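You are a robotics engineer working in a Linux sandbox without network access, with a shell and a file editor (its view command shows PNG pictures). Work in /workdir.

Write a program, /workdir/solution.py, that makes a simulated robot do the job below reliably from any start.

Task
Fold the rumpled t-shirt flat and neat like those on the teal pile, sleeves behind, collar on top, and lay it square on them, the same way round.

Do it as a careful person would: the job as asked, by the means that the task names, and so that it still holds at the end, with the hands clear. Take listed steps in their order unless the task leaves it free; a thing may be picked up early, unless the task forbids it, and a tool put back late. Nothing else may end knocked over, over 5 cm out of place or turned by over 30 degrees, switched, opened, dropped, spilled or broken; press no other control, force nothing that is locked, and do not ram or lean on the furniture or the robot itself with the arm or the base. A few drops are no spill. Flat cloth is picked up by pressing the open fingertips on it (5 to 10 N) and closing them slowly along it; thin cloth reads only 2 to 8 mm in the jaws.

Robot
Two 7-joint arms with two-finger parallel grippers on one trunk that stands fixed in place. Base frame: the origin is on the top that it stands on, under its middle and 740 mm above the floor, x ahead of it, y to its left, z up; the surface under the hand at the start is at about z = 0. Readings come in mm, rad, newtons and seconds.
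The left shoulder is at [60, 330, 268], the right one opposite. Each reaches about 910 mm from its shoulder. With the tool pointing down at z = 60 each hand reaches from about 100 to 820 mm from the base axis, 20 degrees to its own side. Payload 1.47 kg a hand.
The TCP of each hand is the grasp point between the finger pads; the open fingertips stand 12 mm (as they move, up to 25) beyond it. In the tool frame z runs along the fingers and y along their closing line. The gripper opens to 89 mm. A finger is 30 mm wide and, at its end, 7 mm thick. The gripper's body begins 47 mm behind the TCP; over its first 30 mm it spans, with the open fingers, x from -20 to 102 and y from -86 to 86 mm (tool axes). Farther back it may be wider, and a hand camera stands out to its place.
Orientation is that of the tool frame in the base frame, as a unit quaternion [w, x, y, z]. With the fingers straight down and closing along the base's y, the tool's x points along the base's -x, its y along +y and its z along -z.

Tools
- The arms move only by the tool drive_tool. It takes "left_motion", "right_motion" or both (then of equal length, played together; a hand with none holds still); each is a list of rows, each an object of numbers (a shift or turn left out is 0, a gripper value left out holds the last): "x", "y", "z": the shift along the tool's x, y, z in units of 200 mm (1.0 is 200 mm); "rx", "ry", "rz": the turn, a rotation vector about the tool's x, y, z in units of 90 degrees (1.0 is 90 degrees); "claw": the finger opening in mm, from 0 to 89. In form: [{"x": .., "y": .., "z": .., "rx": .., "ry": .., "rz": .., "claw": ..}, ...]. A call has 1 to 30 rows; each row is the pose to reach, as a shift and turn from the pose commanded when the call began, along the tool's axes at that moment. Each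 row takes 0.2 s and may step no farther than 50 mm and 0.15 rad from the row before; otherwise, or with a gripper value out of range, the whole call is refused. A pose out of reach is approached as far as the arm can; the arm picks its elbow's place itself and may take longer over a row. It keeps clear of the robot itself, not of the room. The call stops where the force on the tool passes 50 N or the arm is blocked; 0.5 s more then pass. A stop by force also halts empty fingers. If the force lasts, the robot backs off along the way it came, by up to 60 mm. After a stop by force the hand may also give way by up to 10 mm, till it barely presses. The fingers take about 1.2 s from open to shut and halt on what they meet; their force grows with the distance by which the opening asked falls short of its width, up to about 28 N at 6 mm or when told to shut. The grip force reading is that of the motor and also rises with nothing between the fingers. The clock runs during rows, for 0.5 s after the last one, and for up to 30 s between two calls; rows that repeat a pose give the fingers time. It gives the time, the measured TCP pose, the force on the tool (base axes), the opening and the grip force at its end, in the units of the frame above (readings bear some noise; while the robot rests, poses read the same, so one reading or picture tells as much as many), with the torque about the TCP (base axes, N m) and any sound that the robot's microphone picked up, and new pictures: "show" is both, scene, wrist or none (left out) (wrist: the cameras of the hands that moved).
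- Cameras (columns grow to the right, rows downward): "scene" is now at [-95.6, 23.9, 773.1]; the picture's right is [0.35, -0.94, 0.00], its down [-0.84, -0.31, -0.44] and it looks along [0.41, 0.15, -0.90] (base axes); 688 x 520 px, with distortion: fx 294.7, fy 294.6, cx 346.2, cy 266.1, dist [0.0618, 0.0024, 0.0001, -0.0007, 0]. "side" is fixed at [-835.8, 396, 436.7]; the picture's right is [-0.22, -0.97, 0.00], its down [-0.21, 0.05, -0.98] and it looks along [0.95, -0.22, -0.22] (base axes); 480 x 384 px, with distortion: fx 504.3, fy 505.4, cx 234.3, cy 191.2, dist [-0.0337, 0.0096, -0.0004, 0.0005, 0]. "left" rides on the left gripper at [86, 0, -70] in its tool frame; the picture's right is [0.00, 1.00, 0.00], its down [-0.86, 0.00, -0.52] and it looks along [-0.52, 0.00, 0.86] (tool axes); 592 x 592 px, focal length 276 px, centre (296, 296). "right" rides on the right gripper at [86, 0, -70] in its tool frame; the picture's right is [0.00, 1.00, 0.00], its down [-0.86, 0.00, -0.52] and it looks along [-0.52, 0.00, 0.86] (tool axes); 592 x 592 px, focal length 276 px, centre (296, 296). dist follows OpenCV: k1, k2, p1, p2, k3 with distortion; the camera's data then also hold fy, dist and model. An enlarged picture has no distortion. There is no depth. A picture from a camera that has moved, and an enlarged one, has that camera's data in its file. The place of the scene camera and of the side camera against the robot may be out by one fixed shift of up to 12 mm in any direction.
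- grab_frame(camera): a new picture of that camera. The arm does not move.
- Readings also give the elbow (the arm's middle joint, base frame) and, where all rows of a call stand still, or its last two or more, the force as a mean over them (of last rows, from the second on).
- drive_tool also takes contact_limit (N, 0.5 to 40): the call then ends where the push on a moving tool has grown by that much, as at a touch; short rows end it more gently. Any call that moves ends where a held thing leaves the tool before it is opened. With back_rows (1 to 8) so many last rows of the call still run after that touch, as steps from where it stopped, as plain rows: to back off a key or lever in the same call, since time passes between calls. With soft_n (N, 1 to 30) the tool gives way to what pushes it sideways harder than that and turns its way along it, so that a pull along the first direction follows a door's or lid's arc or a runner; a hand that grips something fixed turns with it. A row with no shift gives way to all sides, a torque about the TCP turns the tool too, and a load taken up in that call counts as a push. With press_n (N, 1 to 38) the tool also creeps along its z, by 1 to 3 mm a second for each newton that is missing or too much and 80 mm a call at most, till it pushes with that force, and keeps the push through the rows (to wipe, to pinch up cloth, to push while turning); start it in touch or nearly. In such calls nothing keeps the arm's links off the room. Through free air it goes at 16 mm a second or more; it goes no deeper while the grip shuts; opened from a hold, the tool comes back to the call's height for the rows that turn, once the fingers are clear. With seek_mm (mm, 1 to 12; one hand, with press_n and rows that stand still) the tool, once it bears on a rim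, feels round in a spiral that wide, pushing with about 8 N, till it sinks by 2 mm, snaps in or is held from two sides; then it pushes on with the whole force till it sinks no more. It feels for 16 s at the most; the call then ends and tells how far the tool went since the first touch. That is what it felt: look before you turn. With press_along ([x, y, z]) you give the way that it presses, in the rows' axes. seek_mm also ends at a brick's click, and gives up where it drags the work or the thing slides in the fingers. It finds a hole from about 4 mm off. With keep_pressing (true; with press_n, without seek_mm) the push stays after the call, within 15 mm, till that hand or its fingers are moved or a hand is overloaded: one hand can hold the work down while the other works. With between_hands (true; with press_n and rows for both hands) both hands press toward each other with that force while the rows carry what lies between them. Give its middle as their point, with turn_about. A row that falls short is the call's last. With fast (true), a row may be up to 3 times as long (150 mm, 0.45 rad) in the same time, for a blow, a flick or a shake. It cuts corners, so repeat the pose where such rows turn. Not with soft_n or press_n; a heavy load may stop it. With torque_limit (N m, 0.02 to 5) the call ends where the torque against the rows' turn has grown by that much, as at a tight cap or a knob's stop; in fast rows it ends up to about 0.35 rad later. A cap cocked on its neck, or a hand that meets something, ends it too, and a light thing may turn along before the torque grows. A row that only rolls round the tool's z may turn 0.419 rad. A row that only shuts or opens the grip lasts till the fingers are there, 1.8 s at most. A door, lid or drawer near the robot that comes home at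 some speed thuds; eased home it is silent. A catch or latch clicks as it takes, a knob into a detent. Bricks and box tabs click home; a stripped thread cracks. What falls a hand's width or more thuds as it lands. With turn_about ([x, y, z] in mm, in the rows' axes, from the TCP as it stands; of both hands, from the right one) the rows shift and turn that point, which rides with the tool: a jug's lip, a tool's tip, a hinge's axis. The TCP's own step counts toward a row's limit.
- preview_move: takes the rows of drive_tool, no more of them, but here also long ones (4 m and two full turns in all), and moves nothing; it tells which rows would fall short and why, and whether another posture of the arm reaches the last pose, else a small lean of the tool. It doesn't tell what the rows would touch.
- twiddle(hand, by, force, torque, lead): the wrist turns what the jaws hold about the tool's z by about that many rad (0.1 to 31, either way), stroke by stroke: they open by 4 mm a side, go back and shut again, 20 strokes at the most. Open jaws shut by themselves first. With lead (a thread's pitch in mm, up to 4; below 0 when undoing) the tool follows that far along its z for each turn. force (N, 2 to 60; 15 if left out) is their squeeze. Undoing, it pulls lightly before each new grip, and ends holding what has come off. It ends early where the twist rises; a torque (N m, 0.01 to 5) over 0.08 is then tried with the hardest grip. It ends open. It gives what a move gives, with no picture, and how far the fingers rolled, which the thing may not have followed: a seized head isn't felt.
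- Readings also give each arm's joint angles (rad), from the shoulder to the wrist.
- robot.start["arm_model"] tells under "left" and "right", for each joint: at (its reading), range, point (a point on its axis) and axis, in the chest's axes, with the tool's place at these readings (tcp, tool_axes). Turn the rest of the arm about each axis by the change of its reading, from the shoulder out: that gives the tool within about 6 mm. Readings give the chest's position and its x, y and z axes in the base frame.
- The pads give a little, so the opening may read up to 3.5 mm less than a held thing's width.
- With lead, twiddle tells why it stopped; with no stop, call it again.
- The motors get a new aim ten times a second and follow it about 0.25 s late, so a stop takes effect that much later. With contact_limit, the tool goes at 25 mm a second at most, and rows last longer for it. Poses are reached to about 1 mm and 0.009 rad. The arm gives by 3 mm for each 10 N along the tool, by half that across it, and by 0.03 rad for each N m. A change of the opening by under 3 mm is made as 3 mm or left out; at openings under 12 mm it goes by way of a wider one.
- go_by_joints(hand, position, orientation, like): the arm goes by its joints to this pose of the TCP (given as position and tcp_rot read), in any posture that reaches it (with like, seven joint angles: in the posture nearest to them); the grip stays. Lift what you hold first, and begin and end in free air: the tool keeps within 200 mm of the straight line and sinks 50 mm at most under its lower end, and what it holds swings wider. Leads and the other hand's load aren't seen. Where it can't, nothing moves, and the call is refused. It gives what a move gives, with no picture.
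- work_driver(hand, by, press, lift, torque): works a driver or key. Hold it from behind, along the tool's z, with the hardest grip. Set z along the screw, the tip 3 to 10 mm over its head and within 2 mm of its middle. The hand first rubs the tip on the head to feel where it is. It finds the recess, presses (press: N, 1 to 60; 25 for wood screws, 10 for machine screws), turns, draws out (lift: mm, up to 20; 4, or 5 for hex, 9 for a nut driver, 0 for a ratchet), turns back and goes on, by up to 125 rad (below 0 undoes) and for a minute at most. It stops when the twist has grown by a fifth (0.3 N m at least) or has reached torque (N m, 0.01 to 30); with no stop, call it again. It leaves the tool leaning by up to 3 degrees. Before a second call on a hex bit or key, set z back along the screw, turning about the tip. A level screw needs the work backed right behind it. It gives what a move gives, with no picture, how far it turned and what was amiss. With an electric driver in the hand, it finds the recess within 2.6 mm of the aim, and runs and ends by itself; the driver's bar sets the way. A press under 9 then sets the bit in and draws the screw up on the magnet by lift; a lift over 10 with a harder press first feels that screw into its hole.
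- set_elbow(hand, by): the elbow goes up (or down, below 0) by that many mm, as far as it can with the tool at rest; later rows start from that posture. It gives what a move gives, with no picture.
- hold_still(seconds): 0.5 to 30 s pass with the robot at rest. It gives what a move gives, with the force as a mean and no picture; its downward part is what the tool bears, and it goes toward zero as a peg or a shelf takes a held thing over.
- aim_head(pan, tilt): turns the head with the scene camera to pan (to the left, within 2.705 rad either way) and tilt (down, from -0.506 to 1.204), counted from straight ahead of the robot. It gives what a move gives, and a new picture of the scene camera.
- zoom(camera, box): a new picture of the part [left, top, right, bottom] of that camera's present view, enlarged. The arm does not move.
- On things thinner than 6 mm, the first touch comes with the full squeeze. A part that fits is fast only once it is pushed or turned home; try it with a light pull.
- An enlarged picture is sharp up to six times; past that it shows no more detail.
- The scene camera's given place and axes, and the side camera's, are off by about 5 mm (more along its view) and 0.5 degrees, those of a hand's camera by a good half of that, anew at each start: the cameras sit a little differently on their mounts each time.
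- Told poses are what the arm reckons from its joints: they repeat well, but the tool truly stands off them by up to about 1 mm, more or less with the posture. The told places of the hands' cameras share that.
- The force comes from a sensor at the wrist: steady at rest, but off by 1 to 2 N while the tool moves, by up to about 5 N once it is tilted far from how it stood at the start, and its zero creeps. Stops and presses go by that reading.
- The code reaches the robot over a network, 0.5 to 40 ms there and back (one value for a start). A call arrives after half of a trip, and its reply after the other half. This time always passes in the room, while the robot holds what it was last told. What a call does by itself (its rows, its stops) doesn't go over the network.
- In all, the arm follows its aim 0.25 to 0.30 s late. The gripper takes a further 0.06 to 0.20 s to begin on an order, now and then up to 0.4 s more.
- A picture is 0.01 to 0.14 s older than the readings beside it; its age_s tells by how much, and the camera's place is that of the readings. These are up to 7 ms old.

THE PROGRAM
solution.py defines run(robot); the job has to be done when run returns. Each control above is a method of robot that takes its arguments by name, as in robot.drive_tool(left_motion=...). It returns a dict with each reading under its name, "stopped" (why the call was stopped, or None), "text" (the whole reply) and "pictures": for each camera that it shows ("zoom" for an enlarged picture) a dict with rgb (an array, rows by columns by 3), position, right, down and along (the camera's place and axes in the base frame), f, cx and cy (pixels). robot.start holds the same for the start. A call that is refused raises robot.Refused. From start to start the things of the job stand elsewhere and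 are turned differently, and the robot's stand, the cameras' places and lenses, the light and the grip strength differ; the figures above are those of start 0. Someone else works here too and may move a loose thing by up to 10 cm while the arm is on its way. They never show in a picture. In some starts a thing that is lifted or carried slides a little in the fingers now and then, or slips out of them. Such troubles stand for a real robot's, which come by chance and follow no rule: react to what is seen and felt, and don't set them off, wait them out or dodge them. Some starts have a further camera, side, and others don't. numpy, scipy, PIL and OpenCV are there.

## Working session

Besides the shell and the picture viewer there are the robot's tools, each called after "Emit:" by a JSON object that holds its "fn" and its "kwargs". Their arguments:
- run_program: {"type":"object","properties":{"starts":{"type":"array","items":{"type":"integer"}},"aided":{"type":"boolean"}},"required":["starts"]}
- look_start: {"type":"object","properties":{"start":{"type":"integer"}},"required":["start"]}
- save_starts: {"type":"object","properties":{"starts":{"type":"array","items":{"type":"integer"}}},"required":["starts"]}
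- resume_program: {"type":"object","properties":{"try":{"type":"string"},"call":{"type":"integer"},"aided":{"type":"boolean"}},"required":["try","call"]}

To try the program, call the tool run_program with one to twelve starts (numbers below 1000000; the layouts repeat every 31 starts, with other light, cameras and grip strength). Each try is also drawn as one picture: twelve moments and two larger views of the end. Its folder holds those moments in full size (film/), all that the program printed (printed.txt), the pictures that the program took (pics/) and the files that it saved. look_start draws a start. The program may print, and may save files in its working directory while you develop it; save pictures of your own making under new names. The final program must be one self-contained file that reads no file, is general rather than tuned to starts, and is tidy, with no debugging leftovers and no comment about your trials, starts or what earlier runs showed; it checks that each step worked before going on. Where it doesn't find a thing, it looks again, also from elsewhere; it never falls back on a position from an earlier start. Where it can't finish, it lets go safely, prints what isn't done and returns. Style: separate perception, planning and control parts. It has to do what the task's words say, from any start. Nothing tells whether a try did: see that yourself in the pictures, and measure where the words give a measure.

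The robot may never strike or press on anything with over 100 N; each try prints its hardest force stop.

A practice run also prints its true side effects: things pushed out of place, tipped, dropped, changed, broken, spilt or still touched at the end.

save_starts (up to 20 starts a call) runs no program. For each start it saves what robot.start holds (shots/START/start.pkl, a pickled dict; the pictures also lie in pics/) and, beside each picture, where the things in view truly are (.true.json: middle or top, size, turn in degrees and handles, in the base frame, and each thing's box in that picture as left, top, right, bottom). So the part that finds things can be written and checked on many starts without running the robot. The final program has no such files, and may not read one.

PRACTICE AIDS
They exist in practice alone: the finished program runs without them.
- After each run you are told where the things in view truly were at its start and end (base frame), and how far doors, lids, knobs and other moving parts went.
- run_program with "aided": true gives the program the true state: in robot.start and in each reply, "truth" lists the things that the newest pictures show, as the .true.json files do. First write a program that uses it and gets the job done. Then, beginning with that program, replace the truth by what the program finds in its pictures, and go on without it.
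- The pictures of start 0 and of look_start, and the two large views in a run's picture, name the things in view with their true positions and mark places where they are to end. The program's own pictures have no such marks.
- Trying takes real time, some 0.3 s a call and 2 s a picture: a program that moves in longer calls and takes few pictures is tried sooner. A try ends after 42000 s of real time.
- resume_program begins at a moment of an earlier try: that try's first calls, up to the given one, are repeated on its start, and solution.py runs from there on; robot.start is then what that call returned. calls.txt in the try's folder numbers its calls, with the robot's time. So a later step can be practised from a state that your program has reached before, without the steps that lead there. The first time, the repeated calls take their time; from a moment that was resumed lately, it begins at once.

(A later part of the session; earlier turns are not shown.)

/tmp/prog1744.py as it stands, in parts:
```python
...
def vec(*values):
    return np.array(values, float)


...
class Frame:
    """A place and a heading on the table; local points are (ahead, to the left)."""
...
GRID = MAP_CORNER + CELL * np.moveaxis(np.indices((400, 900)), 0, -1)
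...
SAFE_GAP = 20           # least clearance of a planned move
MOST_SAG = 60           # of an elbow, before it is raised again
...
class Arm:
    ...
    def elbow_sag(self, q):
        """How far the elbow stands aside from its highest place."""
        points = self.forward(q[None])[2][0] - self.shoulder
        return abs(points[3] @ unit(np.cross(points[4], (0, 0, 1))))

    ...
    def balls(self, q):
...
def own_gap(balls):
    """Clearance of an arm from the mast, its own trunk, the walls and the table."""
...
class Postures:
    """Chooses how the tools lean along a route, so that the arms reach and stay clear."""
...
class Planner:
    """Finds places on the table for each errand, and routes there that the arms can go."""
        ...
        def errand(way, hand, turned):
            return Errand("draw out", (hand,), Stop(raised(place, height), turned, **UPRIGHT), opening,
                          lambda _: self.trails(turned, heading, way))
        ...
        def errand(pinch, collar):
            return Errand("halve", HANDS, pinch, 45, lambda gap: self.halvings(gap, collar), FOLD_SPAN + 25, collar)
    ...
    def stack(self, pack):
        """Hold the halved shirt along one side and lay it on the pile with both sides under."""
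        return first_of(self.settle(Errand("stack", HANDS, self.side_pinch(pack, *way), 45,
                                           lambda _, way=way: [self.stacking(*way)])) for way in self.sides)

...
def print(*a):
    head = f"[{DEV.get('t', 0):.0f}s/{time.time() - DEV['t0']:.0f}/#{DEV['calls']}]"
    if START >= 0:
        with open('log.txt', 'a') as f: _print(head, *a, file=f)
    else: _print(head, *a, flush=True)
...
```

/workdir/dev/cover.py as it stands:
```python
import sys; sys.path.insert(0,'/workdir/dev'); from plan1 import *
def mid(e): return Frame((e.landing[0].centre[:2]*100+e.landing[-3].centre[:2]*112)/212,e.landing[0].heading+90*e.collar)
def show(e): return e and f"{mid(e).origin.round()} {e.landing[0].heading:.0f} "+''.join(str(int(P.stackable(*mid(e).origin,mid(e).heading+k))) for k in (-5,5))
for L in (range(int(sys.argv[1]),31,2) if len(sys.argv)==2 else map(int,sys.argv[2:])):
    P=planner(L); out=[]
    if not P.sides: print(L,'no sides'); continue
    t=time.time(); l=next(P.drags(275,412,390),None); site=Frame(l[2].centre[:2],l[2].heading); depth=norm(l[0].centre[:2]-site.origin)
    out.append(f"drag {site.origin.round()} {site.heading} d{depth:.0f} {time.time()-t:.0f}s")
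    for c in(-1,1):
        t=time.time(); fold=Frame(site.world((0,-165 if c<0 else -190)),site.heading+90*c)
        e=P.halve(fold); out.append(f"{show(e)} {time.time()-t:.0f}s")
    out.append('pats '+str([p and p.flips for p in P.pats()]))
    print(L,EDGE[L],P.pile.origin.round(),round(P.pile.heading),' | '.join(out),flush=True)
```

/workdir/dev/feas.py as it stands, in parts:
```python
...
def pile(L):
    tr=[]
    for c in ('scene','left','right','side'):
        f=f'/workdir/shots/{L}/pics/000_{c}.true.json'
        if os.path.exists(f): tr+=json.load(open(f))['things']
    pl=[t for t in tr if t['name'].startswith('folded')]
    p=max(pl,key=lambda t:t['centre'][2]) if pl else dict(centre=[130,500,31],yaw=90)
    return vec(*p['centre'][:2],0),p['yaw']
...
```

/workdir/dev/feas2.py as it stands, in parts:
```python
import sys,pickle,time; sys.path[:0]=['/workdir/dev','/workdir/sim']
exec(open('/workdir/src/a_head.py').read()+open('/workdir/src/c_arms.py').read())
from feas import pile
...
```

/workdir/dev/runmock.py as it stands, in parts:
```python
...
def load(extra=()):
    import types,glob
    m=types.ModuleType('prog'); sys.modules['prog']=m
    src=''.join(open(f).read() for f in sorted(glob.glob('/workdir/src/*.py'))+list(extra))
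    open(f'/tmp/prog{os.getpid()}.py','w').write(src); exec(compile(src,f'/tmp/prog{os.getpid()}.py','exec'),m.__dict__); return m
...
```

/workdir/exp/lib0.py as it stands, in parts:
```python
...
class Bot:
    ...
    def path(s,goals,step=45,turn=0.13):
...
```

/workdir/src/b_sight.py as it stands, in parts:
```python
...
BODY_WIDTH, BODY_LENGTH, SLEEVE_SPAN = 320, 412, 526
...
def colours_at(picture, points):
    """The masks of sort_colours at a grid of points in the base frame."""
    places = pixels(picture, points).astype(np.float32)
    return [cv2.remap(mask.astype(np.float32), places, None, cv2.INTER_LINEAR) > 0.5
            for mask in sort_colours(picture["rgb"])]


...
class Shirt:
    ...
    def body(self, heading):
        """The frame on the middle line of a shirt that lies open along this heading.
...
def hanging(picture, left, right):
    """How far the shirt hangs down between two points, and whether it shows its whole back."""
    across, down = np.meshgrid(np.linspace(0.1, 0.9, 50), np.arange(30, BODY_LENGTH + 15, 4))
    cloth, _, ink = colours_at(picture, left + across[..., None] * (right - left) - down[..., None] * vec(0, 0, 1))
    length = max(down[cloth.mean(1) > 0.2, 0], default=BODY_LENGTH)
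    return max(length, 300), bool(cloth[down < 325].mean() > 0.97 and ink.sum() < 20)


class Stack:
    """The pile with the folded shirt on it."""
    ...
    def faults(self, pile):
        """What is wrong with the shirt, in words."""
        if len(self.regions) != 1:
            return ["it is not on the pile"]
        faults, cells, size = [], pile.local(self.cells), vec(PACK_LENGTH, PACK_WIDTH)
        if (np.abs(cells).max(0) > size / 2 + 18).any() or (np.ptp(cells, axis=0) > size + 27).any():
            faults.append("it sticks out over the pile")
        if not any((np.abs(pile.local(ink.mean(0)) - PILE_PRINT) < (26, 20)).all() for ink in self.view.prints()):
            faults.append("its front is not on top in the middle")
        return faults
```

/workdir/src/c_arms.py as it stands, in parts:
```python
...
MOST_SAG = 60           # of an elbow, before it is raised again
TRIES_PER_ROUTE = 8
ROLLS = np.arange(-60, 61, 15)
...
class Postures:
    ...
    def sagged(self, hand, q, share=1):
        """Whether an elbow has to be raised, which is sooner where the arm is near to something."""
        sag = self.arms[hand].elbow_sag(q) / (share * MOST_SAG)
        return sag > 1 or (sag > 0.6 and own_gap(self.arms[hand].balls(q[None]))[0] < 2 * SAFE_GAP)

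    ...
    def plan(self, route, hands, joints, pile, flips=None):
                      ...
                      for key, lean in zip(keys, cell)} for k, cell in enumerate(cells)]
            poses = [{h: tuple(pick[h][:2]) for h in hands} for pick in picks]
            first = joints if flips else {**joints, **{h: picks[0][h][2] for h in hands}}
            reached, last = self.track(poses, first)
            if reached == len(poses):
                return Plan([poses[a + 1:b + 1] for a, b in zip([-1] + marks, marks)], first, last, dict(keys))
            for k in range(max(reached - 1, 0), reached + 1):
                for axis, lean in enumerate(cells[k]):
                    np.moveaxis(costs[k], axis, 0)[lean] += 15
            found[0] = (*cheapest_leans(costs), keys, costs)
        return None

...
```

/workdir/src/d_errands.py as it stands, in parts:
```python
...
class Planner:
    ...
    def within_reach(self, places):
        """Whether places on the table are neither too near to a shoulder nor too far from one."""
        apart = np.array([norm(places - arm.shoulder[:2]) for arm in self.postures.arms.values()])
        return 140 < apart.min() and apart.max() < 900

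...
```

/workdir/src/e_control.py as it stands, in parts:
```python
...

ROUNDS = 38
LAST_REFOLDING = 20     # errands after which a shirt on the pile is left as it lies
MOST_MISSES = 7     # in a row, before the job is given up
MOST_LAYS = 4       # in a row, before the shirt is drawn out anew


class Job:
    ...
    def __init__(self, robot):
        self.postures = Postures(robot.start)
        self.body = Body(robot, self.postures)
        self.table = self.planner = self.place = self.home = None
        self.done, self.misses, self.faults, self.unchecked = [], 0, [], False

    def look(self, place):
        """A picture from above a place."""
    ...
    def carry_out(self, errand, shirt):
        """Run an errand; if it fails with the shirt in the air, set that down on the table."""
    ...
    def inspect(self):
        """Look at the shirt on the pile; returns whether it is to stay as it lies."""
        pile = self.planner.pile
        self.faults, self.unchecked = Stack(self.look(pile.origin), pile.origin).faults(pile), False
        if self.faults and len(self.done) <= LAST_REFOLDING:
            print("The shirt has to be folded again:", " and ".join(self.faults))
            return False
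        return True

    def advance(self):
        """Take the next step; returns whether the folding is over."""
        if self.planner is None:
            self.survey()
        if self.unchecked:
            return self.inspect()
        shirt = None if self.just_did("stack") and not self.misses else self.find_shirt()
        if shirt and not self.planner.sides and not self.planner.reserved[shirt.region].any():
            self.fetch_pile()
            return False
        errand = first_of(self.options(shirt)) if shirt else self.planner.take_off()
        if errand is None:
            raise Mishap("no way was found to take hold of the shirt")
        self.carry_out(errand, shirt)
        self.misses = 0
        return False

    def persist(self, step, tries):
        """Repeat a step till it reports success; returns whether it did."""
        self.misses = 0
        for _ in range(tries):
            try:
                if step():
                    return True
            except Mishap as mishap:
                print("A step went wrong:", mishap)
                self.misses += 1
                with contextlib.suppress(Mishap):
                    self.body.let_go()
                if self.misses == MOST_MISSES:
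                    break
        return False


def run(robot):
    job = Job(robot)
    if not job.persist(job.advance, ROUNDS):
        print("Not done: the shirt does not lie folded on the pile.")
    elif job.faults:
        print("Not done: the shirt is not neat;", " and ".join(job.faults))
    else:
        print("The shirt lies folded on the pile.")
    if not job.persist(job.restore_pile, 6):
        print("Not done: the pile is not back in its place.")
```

View /workdir/view/a.png

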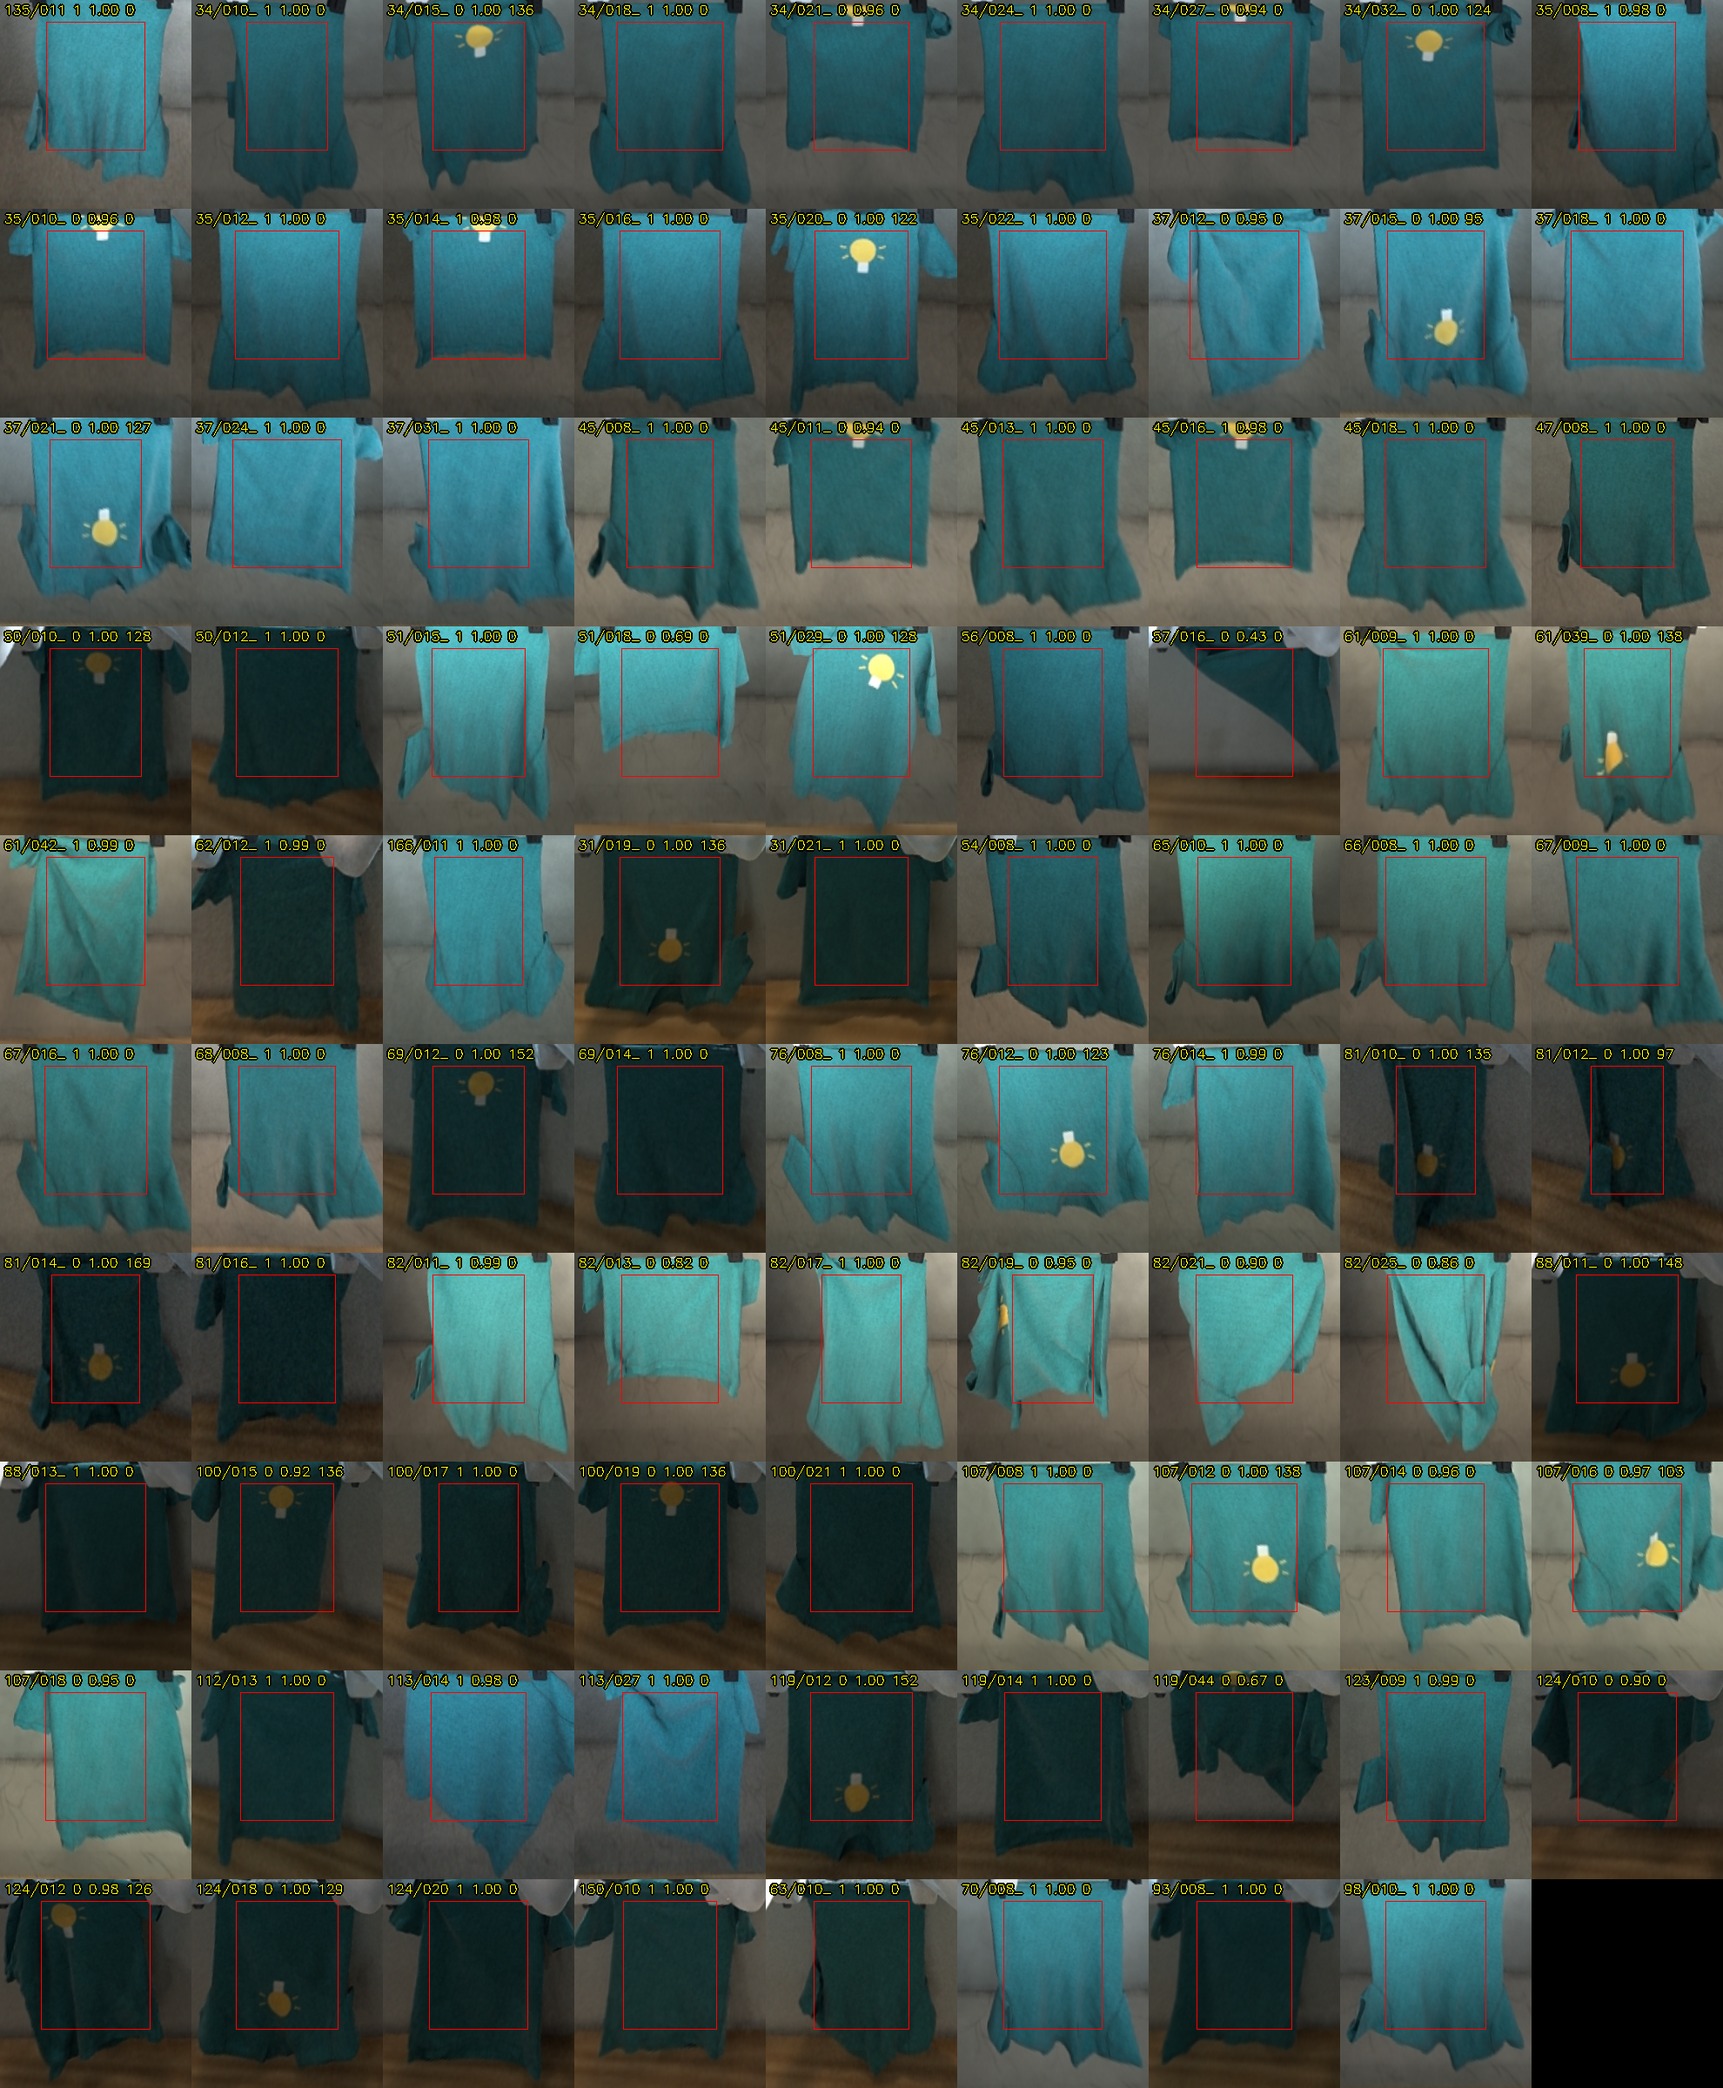

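```bash
cd /workdir; python - <<'E'
import sys; sys.path.insert(0,'dev'); from sub import sub
sub('src/b_sight.py',[("return max(length, 300), bool(cloth[down < 325].mean() > 0.97 and ink.sum() < 20)","return max(length, 300), bool(length > 335 and cloth[down < 325].mean() > 0.92 and ink.sum() < 20)")])
sub('src/d_errands.py',[("return 140 < apart.min()","return 120 < apart.min()")])
E
python - <<'E'
import sys; sys.path.insert(0,'/workdir/dev'); from looks import *
for run in ('016','017','018'):
  for f in sorted(glob.glob(f'/workdir/runs/{run}*/*_hang.png')):
    d=load(f); l,r=d['left'],d['right']
    across, down = np.meshgrid(np.linspace(0.1, 0.9, 50), np.arange(30, BODY_LENGTH + 15, 4))
    cloth, _, ink = colours_at(d['pic'], l + across[..., None] * (r - l) - down[..., None] * vec(0, 0, 1))
    h=hanging(d['pic'],l,r); old=bool(cloth[down < 325].mean() > 0.97 and ink.sum() < 20)
    if old!=h[1] or (h[1] and h[0]<360): print(f.split('start')[1][:7],h,old,round(cloth[down<325].mean(),2))
E
(time python dev/cover.py 0 14 0 8 26 3 > /tmp/c1.txt) 2>&1 | grep real & (python dev/why9.py > /tmp/w9.txt); wait; cat /tmp/c1.txt /tmp/w9.txt
```

```text
35/014_ (np.int64(322), False) True 0.98
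37/012_ (np.int64(414), True) False 0.95
37/018_ (np.int64(358), True) True 1.0
45/016_ (np.int64(318), False) True 0.98
88/013_ (np.int64(358), True) True 1.0
107/014 (np.int64(370), True) False 0.96
107/018 (np.int64(382), True) False 0.95
real	4m56.918s
14 450 [226.  59.] 159 drag [ 178. -304.] 90 d297 3s | [ 311. -206.] 0 11 49s | [ 330. -324.] 90 11 11s | pats [{'left': 0}, {'left': 1}]
0 650 [239. -53.] 6 drag [178. 285.] 90 d397 2s | [330. 304.] 90 11 5s | [330. 304.] 90 11 12s | pats [{'right': 1}, {'right': 0}]
8 500 [229.  81.] 155 drag [ 178. -285.] 90 d337 2s | [ 387. -265.] 90 11 35s | [ 330. -304.] 90 11 6s | pats [{'left': 0}, {'left': 1}]
26 650 [ 242. -106.] 5 drag [178. 226.] 90 d397 2s | [330. 245.] 75 11 14s | [330. 245.] 90 11 20s | pats [{'right': 1}, {'right': 1}]
3 450 [270. 149.] -172 drag [ 178. -186.] 90 d297 2s | [ 292. -167.] 75 11 111s | [ 330. -186.] 90 11 7s | pats [{'left': 0}, {'left': 0}]
0 (335, 305, 179)
   settle [359. 215.   0.] 179 -> 6 pick True
   settle [359. 215.   0.] -1 -> 186 pick True
      track 10 21 [[194.0, 132.0, 419.0], [310.0, 34.0, 417.0]]  [5 68 42] [-18 82 45] [-38 97 46] [-57 114 47] [-72 132 48] [-85 135 50]
      track 9 21 [[248.0, 168.0, 406.0], [313.0, 36.0, 394.0]]  [37 101 42] [16 90 36] [-3 79 33] [-19 70 32] [-34 63 34] [-47 56 39]
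      track 9 21 [[246.0, 173.0, 407.0], [309.0, 40.0, 400.0]]  [25 86 50] [-0 85 52] [-23 86 50] [-42 88 47] [-59 92 47] [-73 97 48]
      track 11 21 [[160.0, 87.0, 432.0], [294.0, 17.0, 430.0]]  [30 57 32] [3 62 33] [-22 68 36] [-44 74 41] [-62 80 49] [-78 85 52] [-89 91 50]
      track 9 21 [[241.0, 172.0, 404.0], [304.0, 39.0, 404.0]]  [8 123 22] [-15 123 25] [-36 123 31] [-54 123 38] [-70 123 48]
      track 11 21 [[165.0, 85.0, 433.0], [299.0, 16.0, 429.0]]  [33 68 28] [12 79 30] [-7 89 35] [-25 99 41] [-40 108 50]
      track 10 21 [[203.0, 132.0, 421.0], [288.0, 14.0, 413.0]]  [39 73 42] [15 74 38] [-6 76 36] [-24 81 37] [-40 87 41]
      track 8 21 [[294.0, 195.0, 389.0], [302.0, 62.0, 382.0]]  [10 132 37] [-12 129 28] [-31 114 22] [-48 101 19] [-63 90 18] [-76 80 19] [-87 73 22]
      track 10 22 [[300.0, 115.0, 443.0], [388.0, -10.0, 443.0]]  [17 57 46] [-9 58 54] [-33 61 64] [-54 66 76]
      track 9 22 [[374.0, 130.0, 444.0], [405.0, -19.0, 442.0]]  [29 127 48] [15 105 48] [2 83 51] [-9 63 56]
      track 12 22 [[182.0, 64.0, 446.0], [321.0, 2.0, 443.0]]  [13 65 43] [-11 72 44] [-32 78 46] [-52 85 50]
      track 10 22 [[302.0, 110.0, 444.0], [385.0, -17.0, 444.0]]  [24 118 33] [12 113 36] [3 110 40] [-4 106 45] [-9 104 50]
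      track 9 22 [[369.0, 130.0, 440.0], [400.0, -14.0, 446.0]]  [9 121 51] [-12 120 54] [-30 119 52] [-46 119 49] [-60 119 48] [-72 120 48]
      track 12 22 [[187.0, 63.0, 446.0], [326.0, 1.0, 442.0]]  [26 77 51] [9 86 48] [-6 95 48] [-18 105 50]
      track 18 22 [[143.0, -80.0, 158.0], [295.0, -47.0, 150.0]]  [90 124 20] [82 117 10] [80 96 4]
      track 12 22 [[177.0, 65.0, 444.0], [315.0, 3.0, 444.0]]  [12 85 49] [-16 88 46] [-40 91 44] [-61 94 44] [-78 97 45] [-91 101 47] [-100 105 50]
   settle [363. 395.   0.] -1 -> 186 pick False
False
8 (383, -263, -2)
   settle [ 360. -172.    0.] -2 -> 156 pick True
   settle [ 354. -352.    0.] -2 -> 156 pick False
   settle [ 360. -172.    0.] 178 -> -24 pick True
      track 10 21 [[318.0, 1.0, 415.0], [195.0, -95.0, 420.0]]  [78 22 46] [80 -3 41] [83 -25 36] [87 -45 33] [91 -61 32] [96 -75 34]
      track 9 21 [[328.0, -18.0, 400.0], [240.0, -136.0, 407.0]]  [59 17 49] [60 -5 51] [63 -24 49] [68 -40 47] [74 -53 46] [81 -65 48]
      track 8 21 [[314.0, -25.0, 387.0], [300.0, -171.0, 394.0]]  [123 32 45] [123 19 43] [114 7 43] [101 -2 41]
      track 8 21 [[313.0, -20.0, 386.0], [288.0, -166.0, 391.0]]  [120 30 41] [130 7 35] [130 -14 32] [130 -33 32] [128 -50 34] [115 -65 39]
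      track 10 21 [[314.0, -1.0, 417.0], [203.0, -97.0, 420.0]]  [56 65 51] [63 42 45] [71 22 40] [78 4 38] [86 -11 38] [94 -24 41]
      track 9 21 [[330.0, -13.0, 399.0], [246.0, -139.0, 408.0]]  [69 40 47] [66 21 45] [64 3 45] [65 -13 47] [68 -28 50]
      track 11 21 [[311.0, -11.0, 430.0], [163.0, -48.0, 430.0]]  [71 14 41] [79 -12 41] [87 -36 42] [95 -56 45] [103 -72 50] [111 -85 57] [118 -95 66] [124 -102 76]
      track 11 21 [[316.0, -11.0, 429.0], [168.0, -42.0, 433.0]]  [124 18 24] [124 1 27] [124 -15 33] [124 -29 41] [123 -40 50]
      track 19 22 [[288.0, -44.0, 72.0], [154.0, 26.0, 80.0]]  [124 81 28] [111 50 21] [85 29 14]
      track 18 22 [[326.0, 43.0, 154.0], [189.0, 116.0, 158.0]]  [127 115 20] [126 117 14] [126 121 14] [125 125 22] [125 125 22]
      track 19 22 [[288.0, -44.0, 72.0], [154.0, 26.0, 80.0]]  [127 70 11] [126 58 1] [114 40 6] [85 29 18]
      track 19 22 [[288.0, -44.0, 72.0], [154.0, 26.0, 80.0]]  [124 97 29] [124 72 20] [111 47 13] [85 29 13]
      track 19 22 [[288.0, -44.0, 72.0], [154.0, 26.0, 80.0]]  [125 117 31] [124 91 28] [124 66 21] [110 45 15] [85 29 14]
      track 19 22 [[288.0, -44.0, 72.0], [154.0, 26.0, 80.0]]  [124 85 18] [111 53 13] [85 29 12]
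      track 18 22 [[323.0, 35.0, 145.0], [184.0, 105.0, 155.0]]  [125 120 31] [125 111 30] [124 110 17] [121 98 -4]
      track 19 22 [[288.0, -44.0, 72.0], [154.0, 26.0, 80.0]]  [127 70 11] [126 58 1] [114 40 6] [85 29 18]
   settle [ 354. -352.    0.] 178 -> -24 pick True
False
0 (321, 282, 180)
   settle [347. 192.   0.] 180 -> 6 pick True
   settle [347. 192.   0.] 0 -> 186 pick True
      track 9 21 [[241.0, 160.0, 407.0], [305.0, 28.0, 400.0]]  [23 91 50] [-1 90 52] [-22 91 50] [-41 93 47] [-57 97 47] [-70 102 48]
      track 8 21 [[299.0, 188.0, 394.0], [291.0, 42.0, 387.0]]  [32 127 45] [19 127 43] [7 127 43] [-4 127 41]
      track 10 21 [[195.0, 117.0, 420.0], [314.0, 23.0, 412.0]]  [14 62 46] [-4 65 45] [-18 70 46] [-30 77 50] [-40 86 56]
      track 11 21 [[159.0, 78.0, 432.0], [293.0, 9.0, 430.0]]  [29 64 32] [3 70 33] [-22 76 36] [-43 83 41] [-61 89 49] [-76 95 52] [-88 101 50]
      track 21 21 [[93.0, 6.0, 246.0], [321.0, 42.0, 239.0]] 
      swings True
      swings True
True
```

```bash
cd /workdir; cat > dev/why10.py <<'E'
import sys; sys.path.insert(0,'/workdir/dev'); from plan1 import *
a,b=float(sys.argv[1]),float(sys.argv[2])
def sagged(self, hand, q, share=1):
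    sag = self.arms[hand].elbow_sag(q) / (share * MOST_SAG)
    return sag > 1 or (sag > a and own_gap(self.arms[hand].balls(q[None]))[0] < b)
Postures.sagged=sagged
rng=np.random.default_rng(0)
for L,p,k in [(0,(238.1,-50.3,6.3),(335,305,179)),(8,(228.8,77.8,156),(383,-263,-2)),(14,(226,59,159),(311,-206,-90))]:
    P=Planner(PS,(GRID[...,0]<EDGE[L])&(abs(GRID[...,1]-YMID[L])<600),Frame(vec(*p[:2]),p[2])); t=time.time()
    out=''
    for i in range(8):
        d=rng.normal(0,1,3)*(8,8,3)*(i>0); out+=str(int(P.stack(Frame(vec(*k[:2])+d[:2],k[2]+d[2])) is not None))
    print(a,b,L,out,round(time.time()-t),flush=True)
E
(timeout 560 python dev/why10.py 0.6 40 > /tmp/a.txt &  timeout 560 python dev/why10.py 0.3 55 > /tmp/b.txt; wait); cat /tmp/a.txt /tmp/b.txt
```

```text
0.6 40.0 0 01010111 55
0.6 40.0 8 01100111 79
0.6 40.0 14 11111111 25
0.3 55.0 0 11010111 37
0.3 55.0 8 11110111 71
0.3 55.0 14 11111111 27
```

```bash
cd /workdir; cat > dev/why11.py <<'E'
import sys; sys.path.insert(0,'/workdir/dev'); import plan1; from plan1 import *
import glob
src=''.join(open(f).read() for f in sorted(glob.glob('/workdir/src/*.py')))
tries,pen,a,b=sys.argv[1:5]
src=src.replace('TRIES_PER_ROUTE = 8','TRIES_PER_ROUTE = '+tries).replace('[lean] += 15','[lean] += '+pen).replace('sag > 0.6 and','sag > '+a+' and').replace('[0] < 2 * SAFE_GAP','[0] < '+b)
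exec(src); PS=Postures(st)
rng=np.random.default_rng(0)
for L,p,k in [(0,(238.1,-50.3,6.3),(335,305,179)),(8,(228.8,77.8,156),(383,-263,-2))]:
    P=Planner(PS,(GRID[...,0]<EDGE[L])&(abs(GRID[...,1]-YMID[L])<600),Frame(vec(*p[:2]),p[2])); t=time.time()
    out=''
    for i in range(12):
        d=rng.normal(0,1,3)*(8,8,3)*(i>0); out+=str(int(P.stack(Frame(vec(*k[:2])+d[:2],k[2]+d[2])) is not None))
    print(sys.argv[1:],L,out,round(time.time()-t),flush=True)
E
( (python dev/why11.py 8 15 0.3 55; python dev/why11.py 12 15 0.3 55) > /tmp/a.txt &  (python dev/why11.py 8 40 0.3 55; python dev/why11.py 8 15 0.15 60) > /tmp/b.txt; wait); cat /tmp/a.txt /tmp/b.txt
```

```text
['8', '15', '0.3', '55'] 0 110101111111 42
['8', '15', '0.3', '55'] 8 111111111111 116
['12', '15', '0.3', '55'] 0 110101111111 42
['12', '15', '0.3', '55'] 8 111111111111 87
['8', '40', '0.3', '55'] 0 110101111111 40
['8', '40', '0.3', '55'] 8 111111111111 108
['8', '15', '0.15', '60'] 0 110101111111 45
['8', '15', '0.15', '60'] 8 111101111111 73
```

```bash
cd /workdir; ls runs/018_start93 | head -30; head -c 2500 runs/018_start93/calls.txt; echo; grep -c set_elbow runs/018_*/calls.txt; wc -l runs/018_*/calls.txt; grep -A1 set_elbow runs/018_start93/calls.txt | cut -c1-200 | head -30
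```

```text
001_look.pkl
001_look.png
002_look.pkl
002_look.png
003_look.pkl
003_look.png
004_look.pkl
004_look.png
005_look.pkl
005_look.png
006_look.pkl
006_look.png
007_look.pkl
007_look.png
008_hang.pkl
008_hang.png
009_look.pkl
009_look.png
010_halve_scene.pkl
010_halve_scene.png
011_halve_scene.pkl
011_halve_scene.png
012_look.pkl
012_look.png
013_look.pkl
013_look.png
014_pinched_left.pkl
014_pinched_left.png
015_pinched_right.pkl
015_pinched_right.png
1 7.6 s go_by_joints
2 9.8 s go_by_joints
3 11.7 s go_by_joints
4 11.7 s grab_frame
5 15.7 s go_by_joints
6 19.7 s go_by_joints
7 19.7 s grab_frame
8 23.3 s go_by_joints
9 23.3 s grab_frame
10 30.8 s go_by_joints
11 32.1 s go_by_joints
12 33.5 s go_by_joints
13 34.9 s go_by_joints
14 35.0 s grab_frame
15 39.6 s go_by_joints
16 41.6 s go_by_joints
17 43.9 s go_by_joints
18 43.9 s grab_frame
19 47.9 s go_by_joints
20 49.9 s go_by_joints
21 51.2 s go_by_joints
22 52.3 s go_by_joints
23 53.4 s go_by_joints
24 53.4 s grab_frame
25 55.4 s drive_tool
26 59.3 s drive_tool
27 63.5 s drive_tool
28 65.0 s hold_still
29 65.8 s drive_tool
30 72.1 s drive_tool
31 74.2 s drive_tool
32 75.9 s drive_tool
33 79.0 s go_by_joints
34 81.1 s go_by_joints
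35 82.6 s drive_tool
36 82.6 s grab_frame
37 95.6 s go_by_joints
38 99.3 s go_by_joints
39 99.3 s grab_frame
40 99.3 s grab_frame
41 101.7 s drive_tool
42 110.4 s drive_tool
43 116.2 s drive_tool
44 119.4 s drive_tool
45 120.2 s drive_tool
46 123.9 s drive_tool
47 127.0 s drive_tool
48 127.8 s drive_tool
49 129.9 s drive_tool
50 131.3 s drive_tool
51 132.5 s set_elbow
52 133.8 s drive_tool
53 136.9 s go_by_joints
54 139.1 s go_by_joints
55 141.6 s go_by_joints
56 143.9 s drive_tool
57 143.9 s grab_frame
58 156.8 s go_by_joints
59 158.7 s go_by_joints
60 160.4 s go_by_joints
61 160.4 s grab_frame
62 160.4 s grab_frame
63 162.7 s drive_tool
64 171.4 s drive_tool
65 175.7 s drive_tool
66 177.4 s drive_tool
67 178.1 s drive_tool
68 179.5 s aim_head
69 182.5 s drive_tool
70 186.2 s drive_tool
71 186.9 s drive_tool
72 188.7 s drive_tool
73 190.6 s drive_tool
74 193.7 s go_by_joints
75 195.2 s go_by_joints
76 197.0 s go_by_joints
77 198.5 s drive_tool
78 198.5 s grab_frame
79 219.7 s go_by_joints
80 221.4 s go_by_joints
81 223.7 s go_by_joints
82 223.7 s grab_frame
83 223.8 s grab_frame
84 226.9 s drive_tool
85 231.8 s drive_tool
86 234.2 s drive_tool
87 235.3 s drive_tool
88 236.6 s aim_head
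89 236.6 s zoom
90 237.9 s drive_tool
91 238.8 s drive_tool
92 242.1 s drive_tool
93 242.1 s zoom
94 243.4 s drive_tool
95 246.0 s drive_tool
96 251.7 s go_by_joints
97 254.3 s go_by_joints
98 255.9 s go_by_joints
99 257.5 s drive_tool
100 257.5 s grab_frame
101 261.7 s go_by_joints
102 263.8 s go_by_joints
103 265.1 s go_by_joints
104 266.4 s go_by_joints
105 267.9 s drive_tool
106 267.9 s grab_frame
107 279.0 s go_by_joints
108 280.8 s go_by_joints
109 280.8 s grab_frame
110 280.9 s grab_frame
111 283.9 s drive_tool
112 288.9 s drive_tool
113 2
runs/018_start100/calls.txt:18
runs/018_start107/calls.txt:4
runs/018_start112/calls.txt:31
runs/018_start113/calls.txt:31
runs/018_start119/calls.txt:26
runs/018_start123/calls.txt:28
runs/018_start124/calls.txt:24
runs/018_start150/calls.txt:19
runs/018_start63/calls.txt:16
runs/018_start70/calls.txt:28
runs/018_start93/calls.txt:16
runs/018_start98/calls.txt:27
  337 runs/018_start100/calls.txt
  280 runs/018_start107/calls.txt
  288 runs/018_start112/calls.txt
  368 runs/018_start113/calls.txt
  350 runs/018_start119/calls.txt
  228 runs/018_start123/calls.txt
  377 runs/018_start124/calls.txt
  229 runs/018_start150/calls.txt
  202 runs/018_start63/calls.txt
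  240 runs/018_start70/calls.txt
  197 runs/018_start93/calls.txt
  224 runs/018_start98/calls.txt
 3320 total
51 132.5 s set_elbow
52 133.8 s drive_tool
--
123 304.4 s set_elbow
124 305.1 s drive_tool
125 305.9 s set_elbow
126 306.6 s drive_tool
127 307.5 s set_elbow
128 308.3 s drive_tool
129 309.3 s set_elbow
130 310.1 s drive_tool
131 311.1 s set_elbow
132 312.2 s drive_tool
133 313.0 s set_elbow
134 314.6 s drive_tool
135 315.7 s set_elbow
136 316.7 s drive_tool
137 317.5 s set_elbow
138 318.7 s drive_tool
139 319.6 s set_elbow
140 320.3 s drive_tool
141 321.3 s set_elbow
142 322.0 s drive_tool
143 323.1 s set_elbow
144 325.0 s drive_tool
145 325.9 s set_elbow
146 325.9 s zoom
--
160 333.7 s set_elbow
161 334.4 s drive_tool
```

```bash
cd /workdir; cp -r src old/src_v10pre; python - <<'E'
import sys; sys.path.insert(0,'dev'); from sub import sub
sub('src/c_arms.py',[("return sag > 1 or (sag > 0.6 and own_gap(self.arms[hand].balls(q[None]))[0] < 2 * SAFE_GAP)",
"return sag > 1 or (sag > 0.3 and own_gap(self.arms[hand].balls(q[None]))[0] < SAFE_GAP + 35)")])
sub('src/e_control.py',[
("""ROUNDS = 38
LAST_REFOLDING = 20     # errands after which a shirt on the pile is left as it lies
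MOST_MISSES = 7     # in a row, before the job is given up
MOST_LAYS = 4       # in a row, before the shirt is drawn out anew
""","""ROUNDS = 40
LAST_ERRAND = 1400      # seconds after which no errand is begun
LAST_REFOLDING = 950    # and after which a shirt on the pile is left as it lies
MOST_MISSES = 7         # in a row, before the job is given up
MOST_LAYS = 4           # in a row, before the shirt is drawn out anew
"""),
("""        self.done, self.misses, self.faults, self.unchecked = [], 0, [], False
""","""        self.done, self.misses, self.unchecked = [], 0, False
        self.faults = ["the shirt does not lie folded on the pile"]
"""),
("""        self.faults, self.unchecked = Stack(self.look(pile.origin), pile.origin).faults(pile), False
        if self.faults and len(self.done) <= LAST_REFOLDING:
            print("The shirt has to be folded again:", " and ".join(self.faults))
            return False
        return True
""","""        faults, self.unchecked = Stack(self.look(pile.origin), pile.origin).faults(pile), False
        if faults and self.body.now["t"] < LAST_REFOLDING:
            print("Folding again:", " and ".join(faults))
            return False
        self.faults = faults
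        return True
"""),
("""            return self.inspect()
""","""            return self.inspect()
        if self.body.now["t"] > LAST_ERRAND:
            return True
"""),
("""        self.carry_out(errand, shirt)
        self.misses = 0
""","""        print("Step:", errand.name)
        self.carry_out(errand, shirt)
        self.misses = 0
"""),
("""            except Mishap as mishap:
                print("A step went wrong:", mishap)
""","""            except (Mishap, ValueError) as mishap:      # the latter if a picture holds nothing to measure
                print("A step went wrong:", mishap)
"""),
("""    if not job.persist(job.advance, ROUNDS):
        print("Not done: the shirt does not lie folded on the pile.")
    elif job.faults:
        print("Not done: the shirt is not neat;", " and ".join(job.faults))
    else:
""","""    job.persist(job.advance, ROUNDS)
    if job.faults:
        print("Not done:", " and ".join(job.faults))
    else:
"""),
])
sub('src/b_sight.py',[('["it is not on the pile"]','["the shirt is not on the pile"]'),('"it sticks out over the pile"','"the shirt sticks out over the pile"'),('"its front is not on top in the middle"','"the shirt\'s front is not on top in the middle"')])
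E
cat dev/runmock.py; grep -n '"t"\|\bt=' sim/mock.py | head; tail -c 600 src/e_control.py | cat -A | tail -8
```

```text
import sys,os,time,subprocess,traceback; os.environ['OMP_NUM_THREADS']='1'; sys.path[:0]=['/workdir/sim']
from mock import *; import ctl
def load(extra=()):
    import types,glob
    m=types.ModuleType('prog'); sys.modules['prog']=m
    src=''.join(open(f).read() for f in sorted(glob.glob('/workdir/src/*.py'))+list(extra))
    open(f'/tmp/prog{os.getpid()}.py','w').write(src); exec(compile(src,f'/tmp/prog{os.getpid()}.py','exec'),m.__dict__); return m
if __name__=='__main__':
    start=int(sys.argv[1]); kw=eval('dict('+(sys.argv[2] if len(sys.argv)>2 else '')+')')
    P=load(["/workdir/dev/overlay.py"]+sys.argv[3:]); P.ROUNDS=kw.pop('rounds',8); kw.pop('cheat',0)
    P.PILE_OUTLINE=[(99,0),(103,30),(114,56),(100,94),(-114,94),(-114,0)]; P.NECK_OUTLINE=[(0,0),(4,30),(15,56),(-17,146)]
    m=Mock(start,aided=True,**{'lg':13,**kw}); m.check=lambda:None; d=f'/tmp/mock{start}'; os.system(f'rm -rf {d}; mkdir {d}'); P.DEV['dir']=d; P.DEV['hook']=lambda tag:m.shot(tag)
    _l=P.Job.options
    def options(self,shirt): m.shot('look',True); return _l(self,shirt)
    P.Job.options=options
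    try: P.run(m)
    except BaseException: traceback.print_exc()
    m.shot('end',True); print(m.score()); m.save(f'/workdir/view/m{start}.png',8,250)
18:    t=np.linspace(0,1,9)[:,None]; return np.linalg.norm((a+(b-a)*t)[:,None]-(c+(d-c)*t)[None],axis=2).min()
31:        s.edge=EDGE[L]; s.ymid=YMID[L]; s.c=Cloth(**ck); s.c.K[10]=s.edge; s.t=0.; s.still=0; s.head=list(st['head pan, tilt']); s.h={}; s.warned=set()
38:        s.t=0.; s.start=s.reply(cams=('scene','left','right')); s.start['arm_model']=st['arm_model']
57:        if (key,s.calls) not in s.warned: s.warned.add((key,s.calls)); print(f'   MOCK t={s.t:.1f} {msg}')
218:        d=[u*cam['right'][i]+v*cam['down'][i]+al[i] for i in range(3)]; t=np.where(d[2]<-1e-3,-o[2]/np.minimum(d[2],-1e-3),1e5); x,y=o[0]+t*d[0],o[1]+t*d[1]
    job.persist(job.advance, ROUNDS)$
    if job.faults:$
        print("Not done:", " and ".join(job.faults))$
    else:$
        print("The shirt lies folded on the pile.")$
    if not job.persist(job.restore_pile, 6):$
        print("Not done: the pile is not back in its place.")$
$
```

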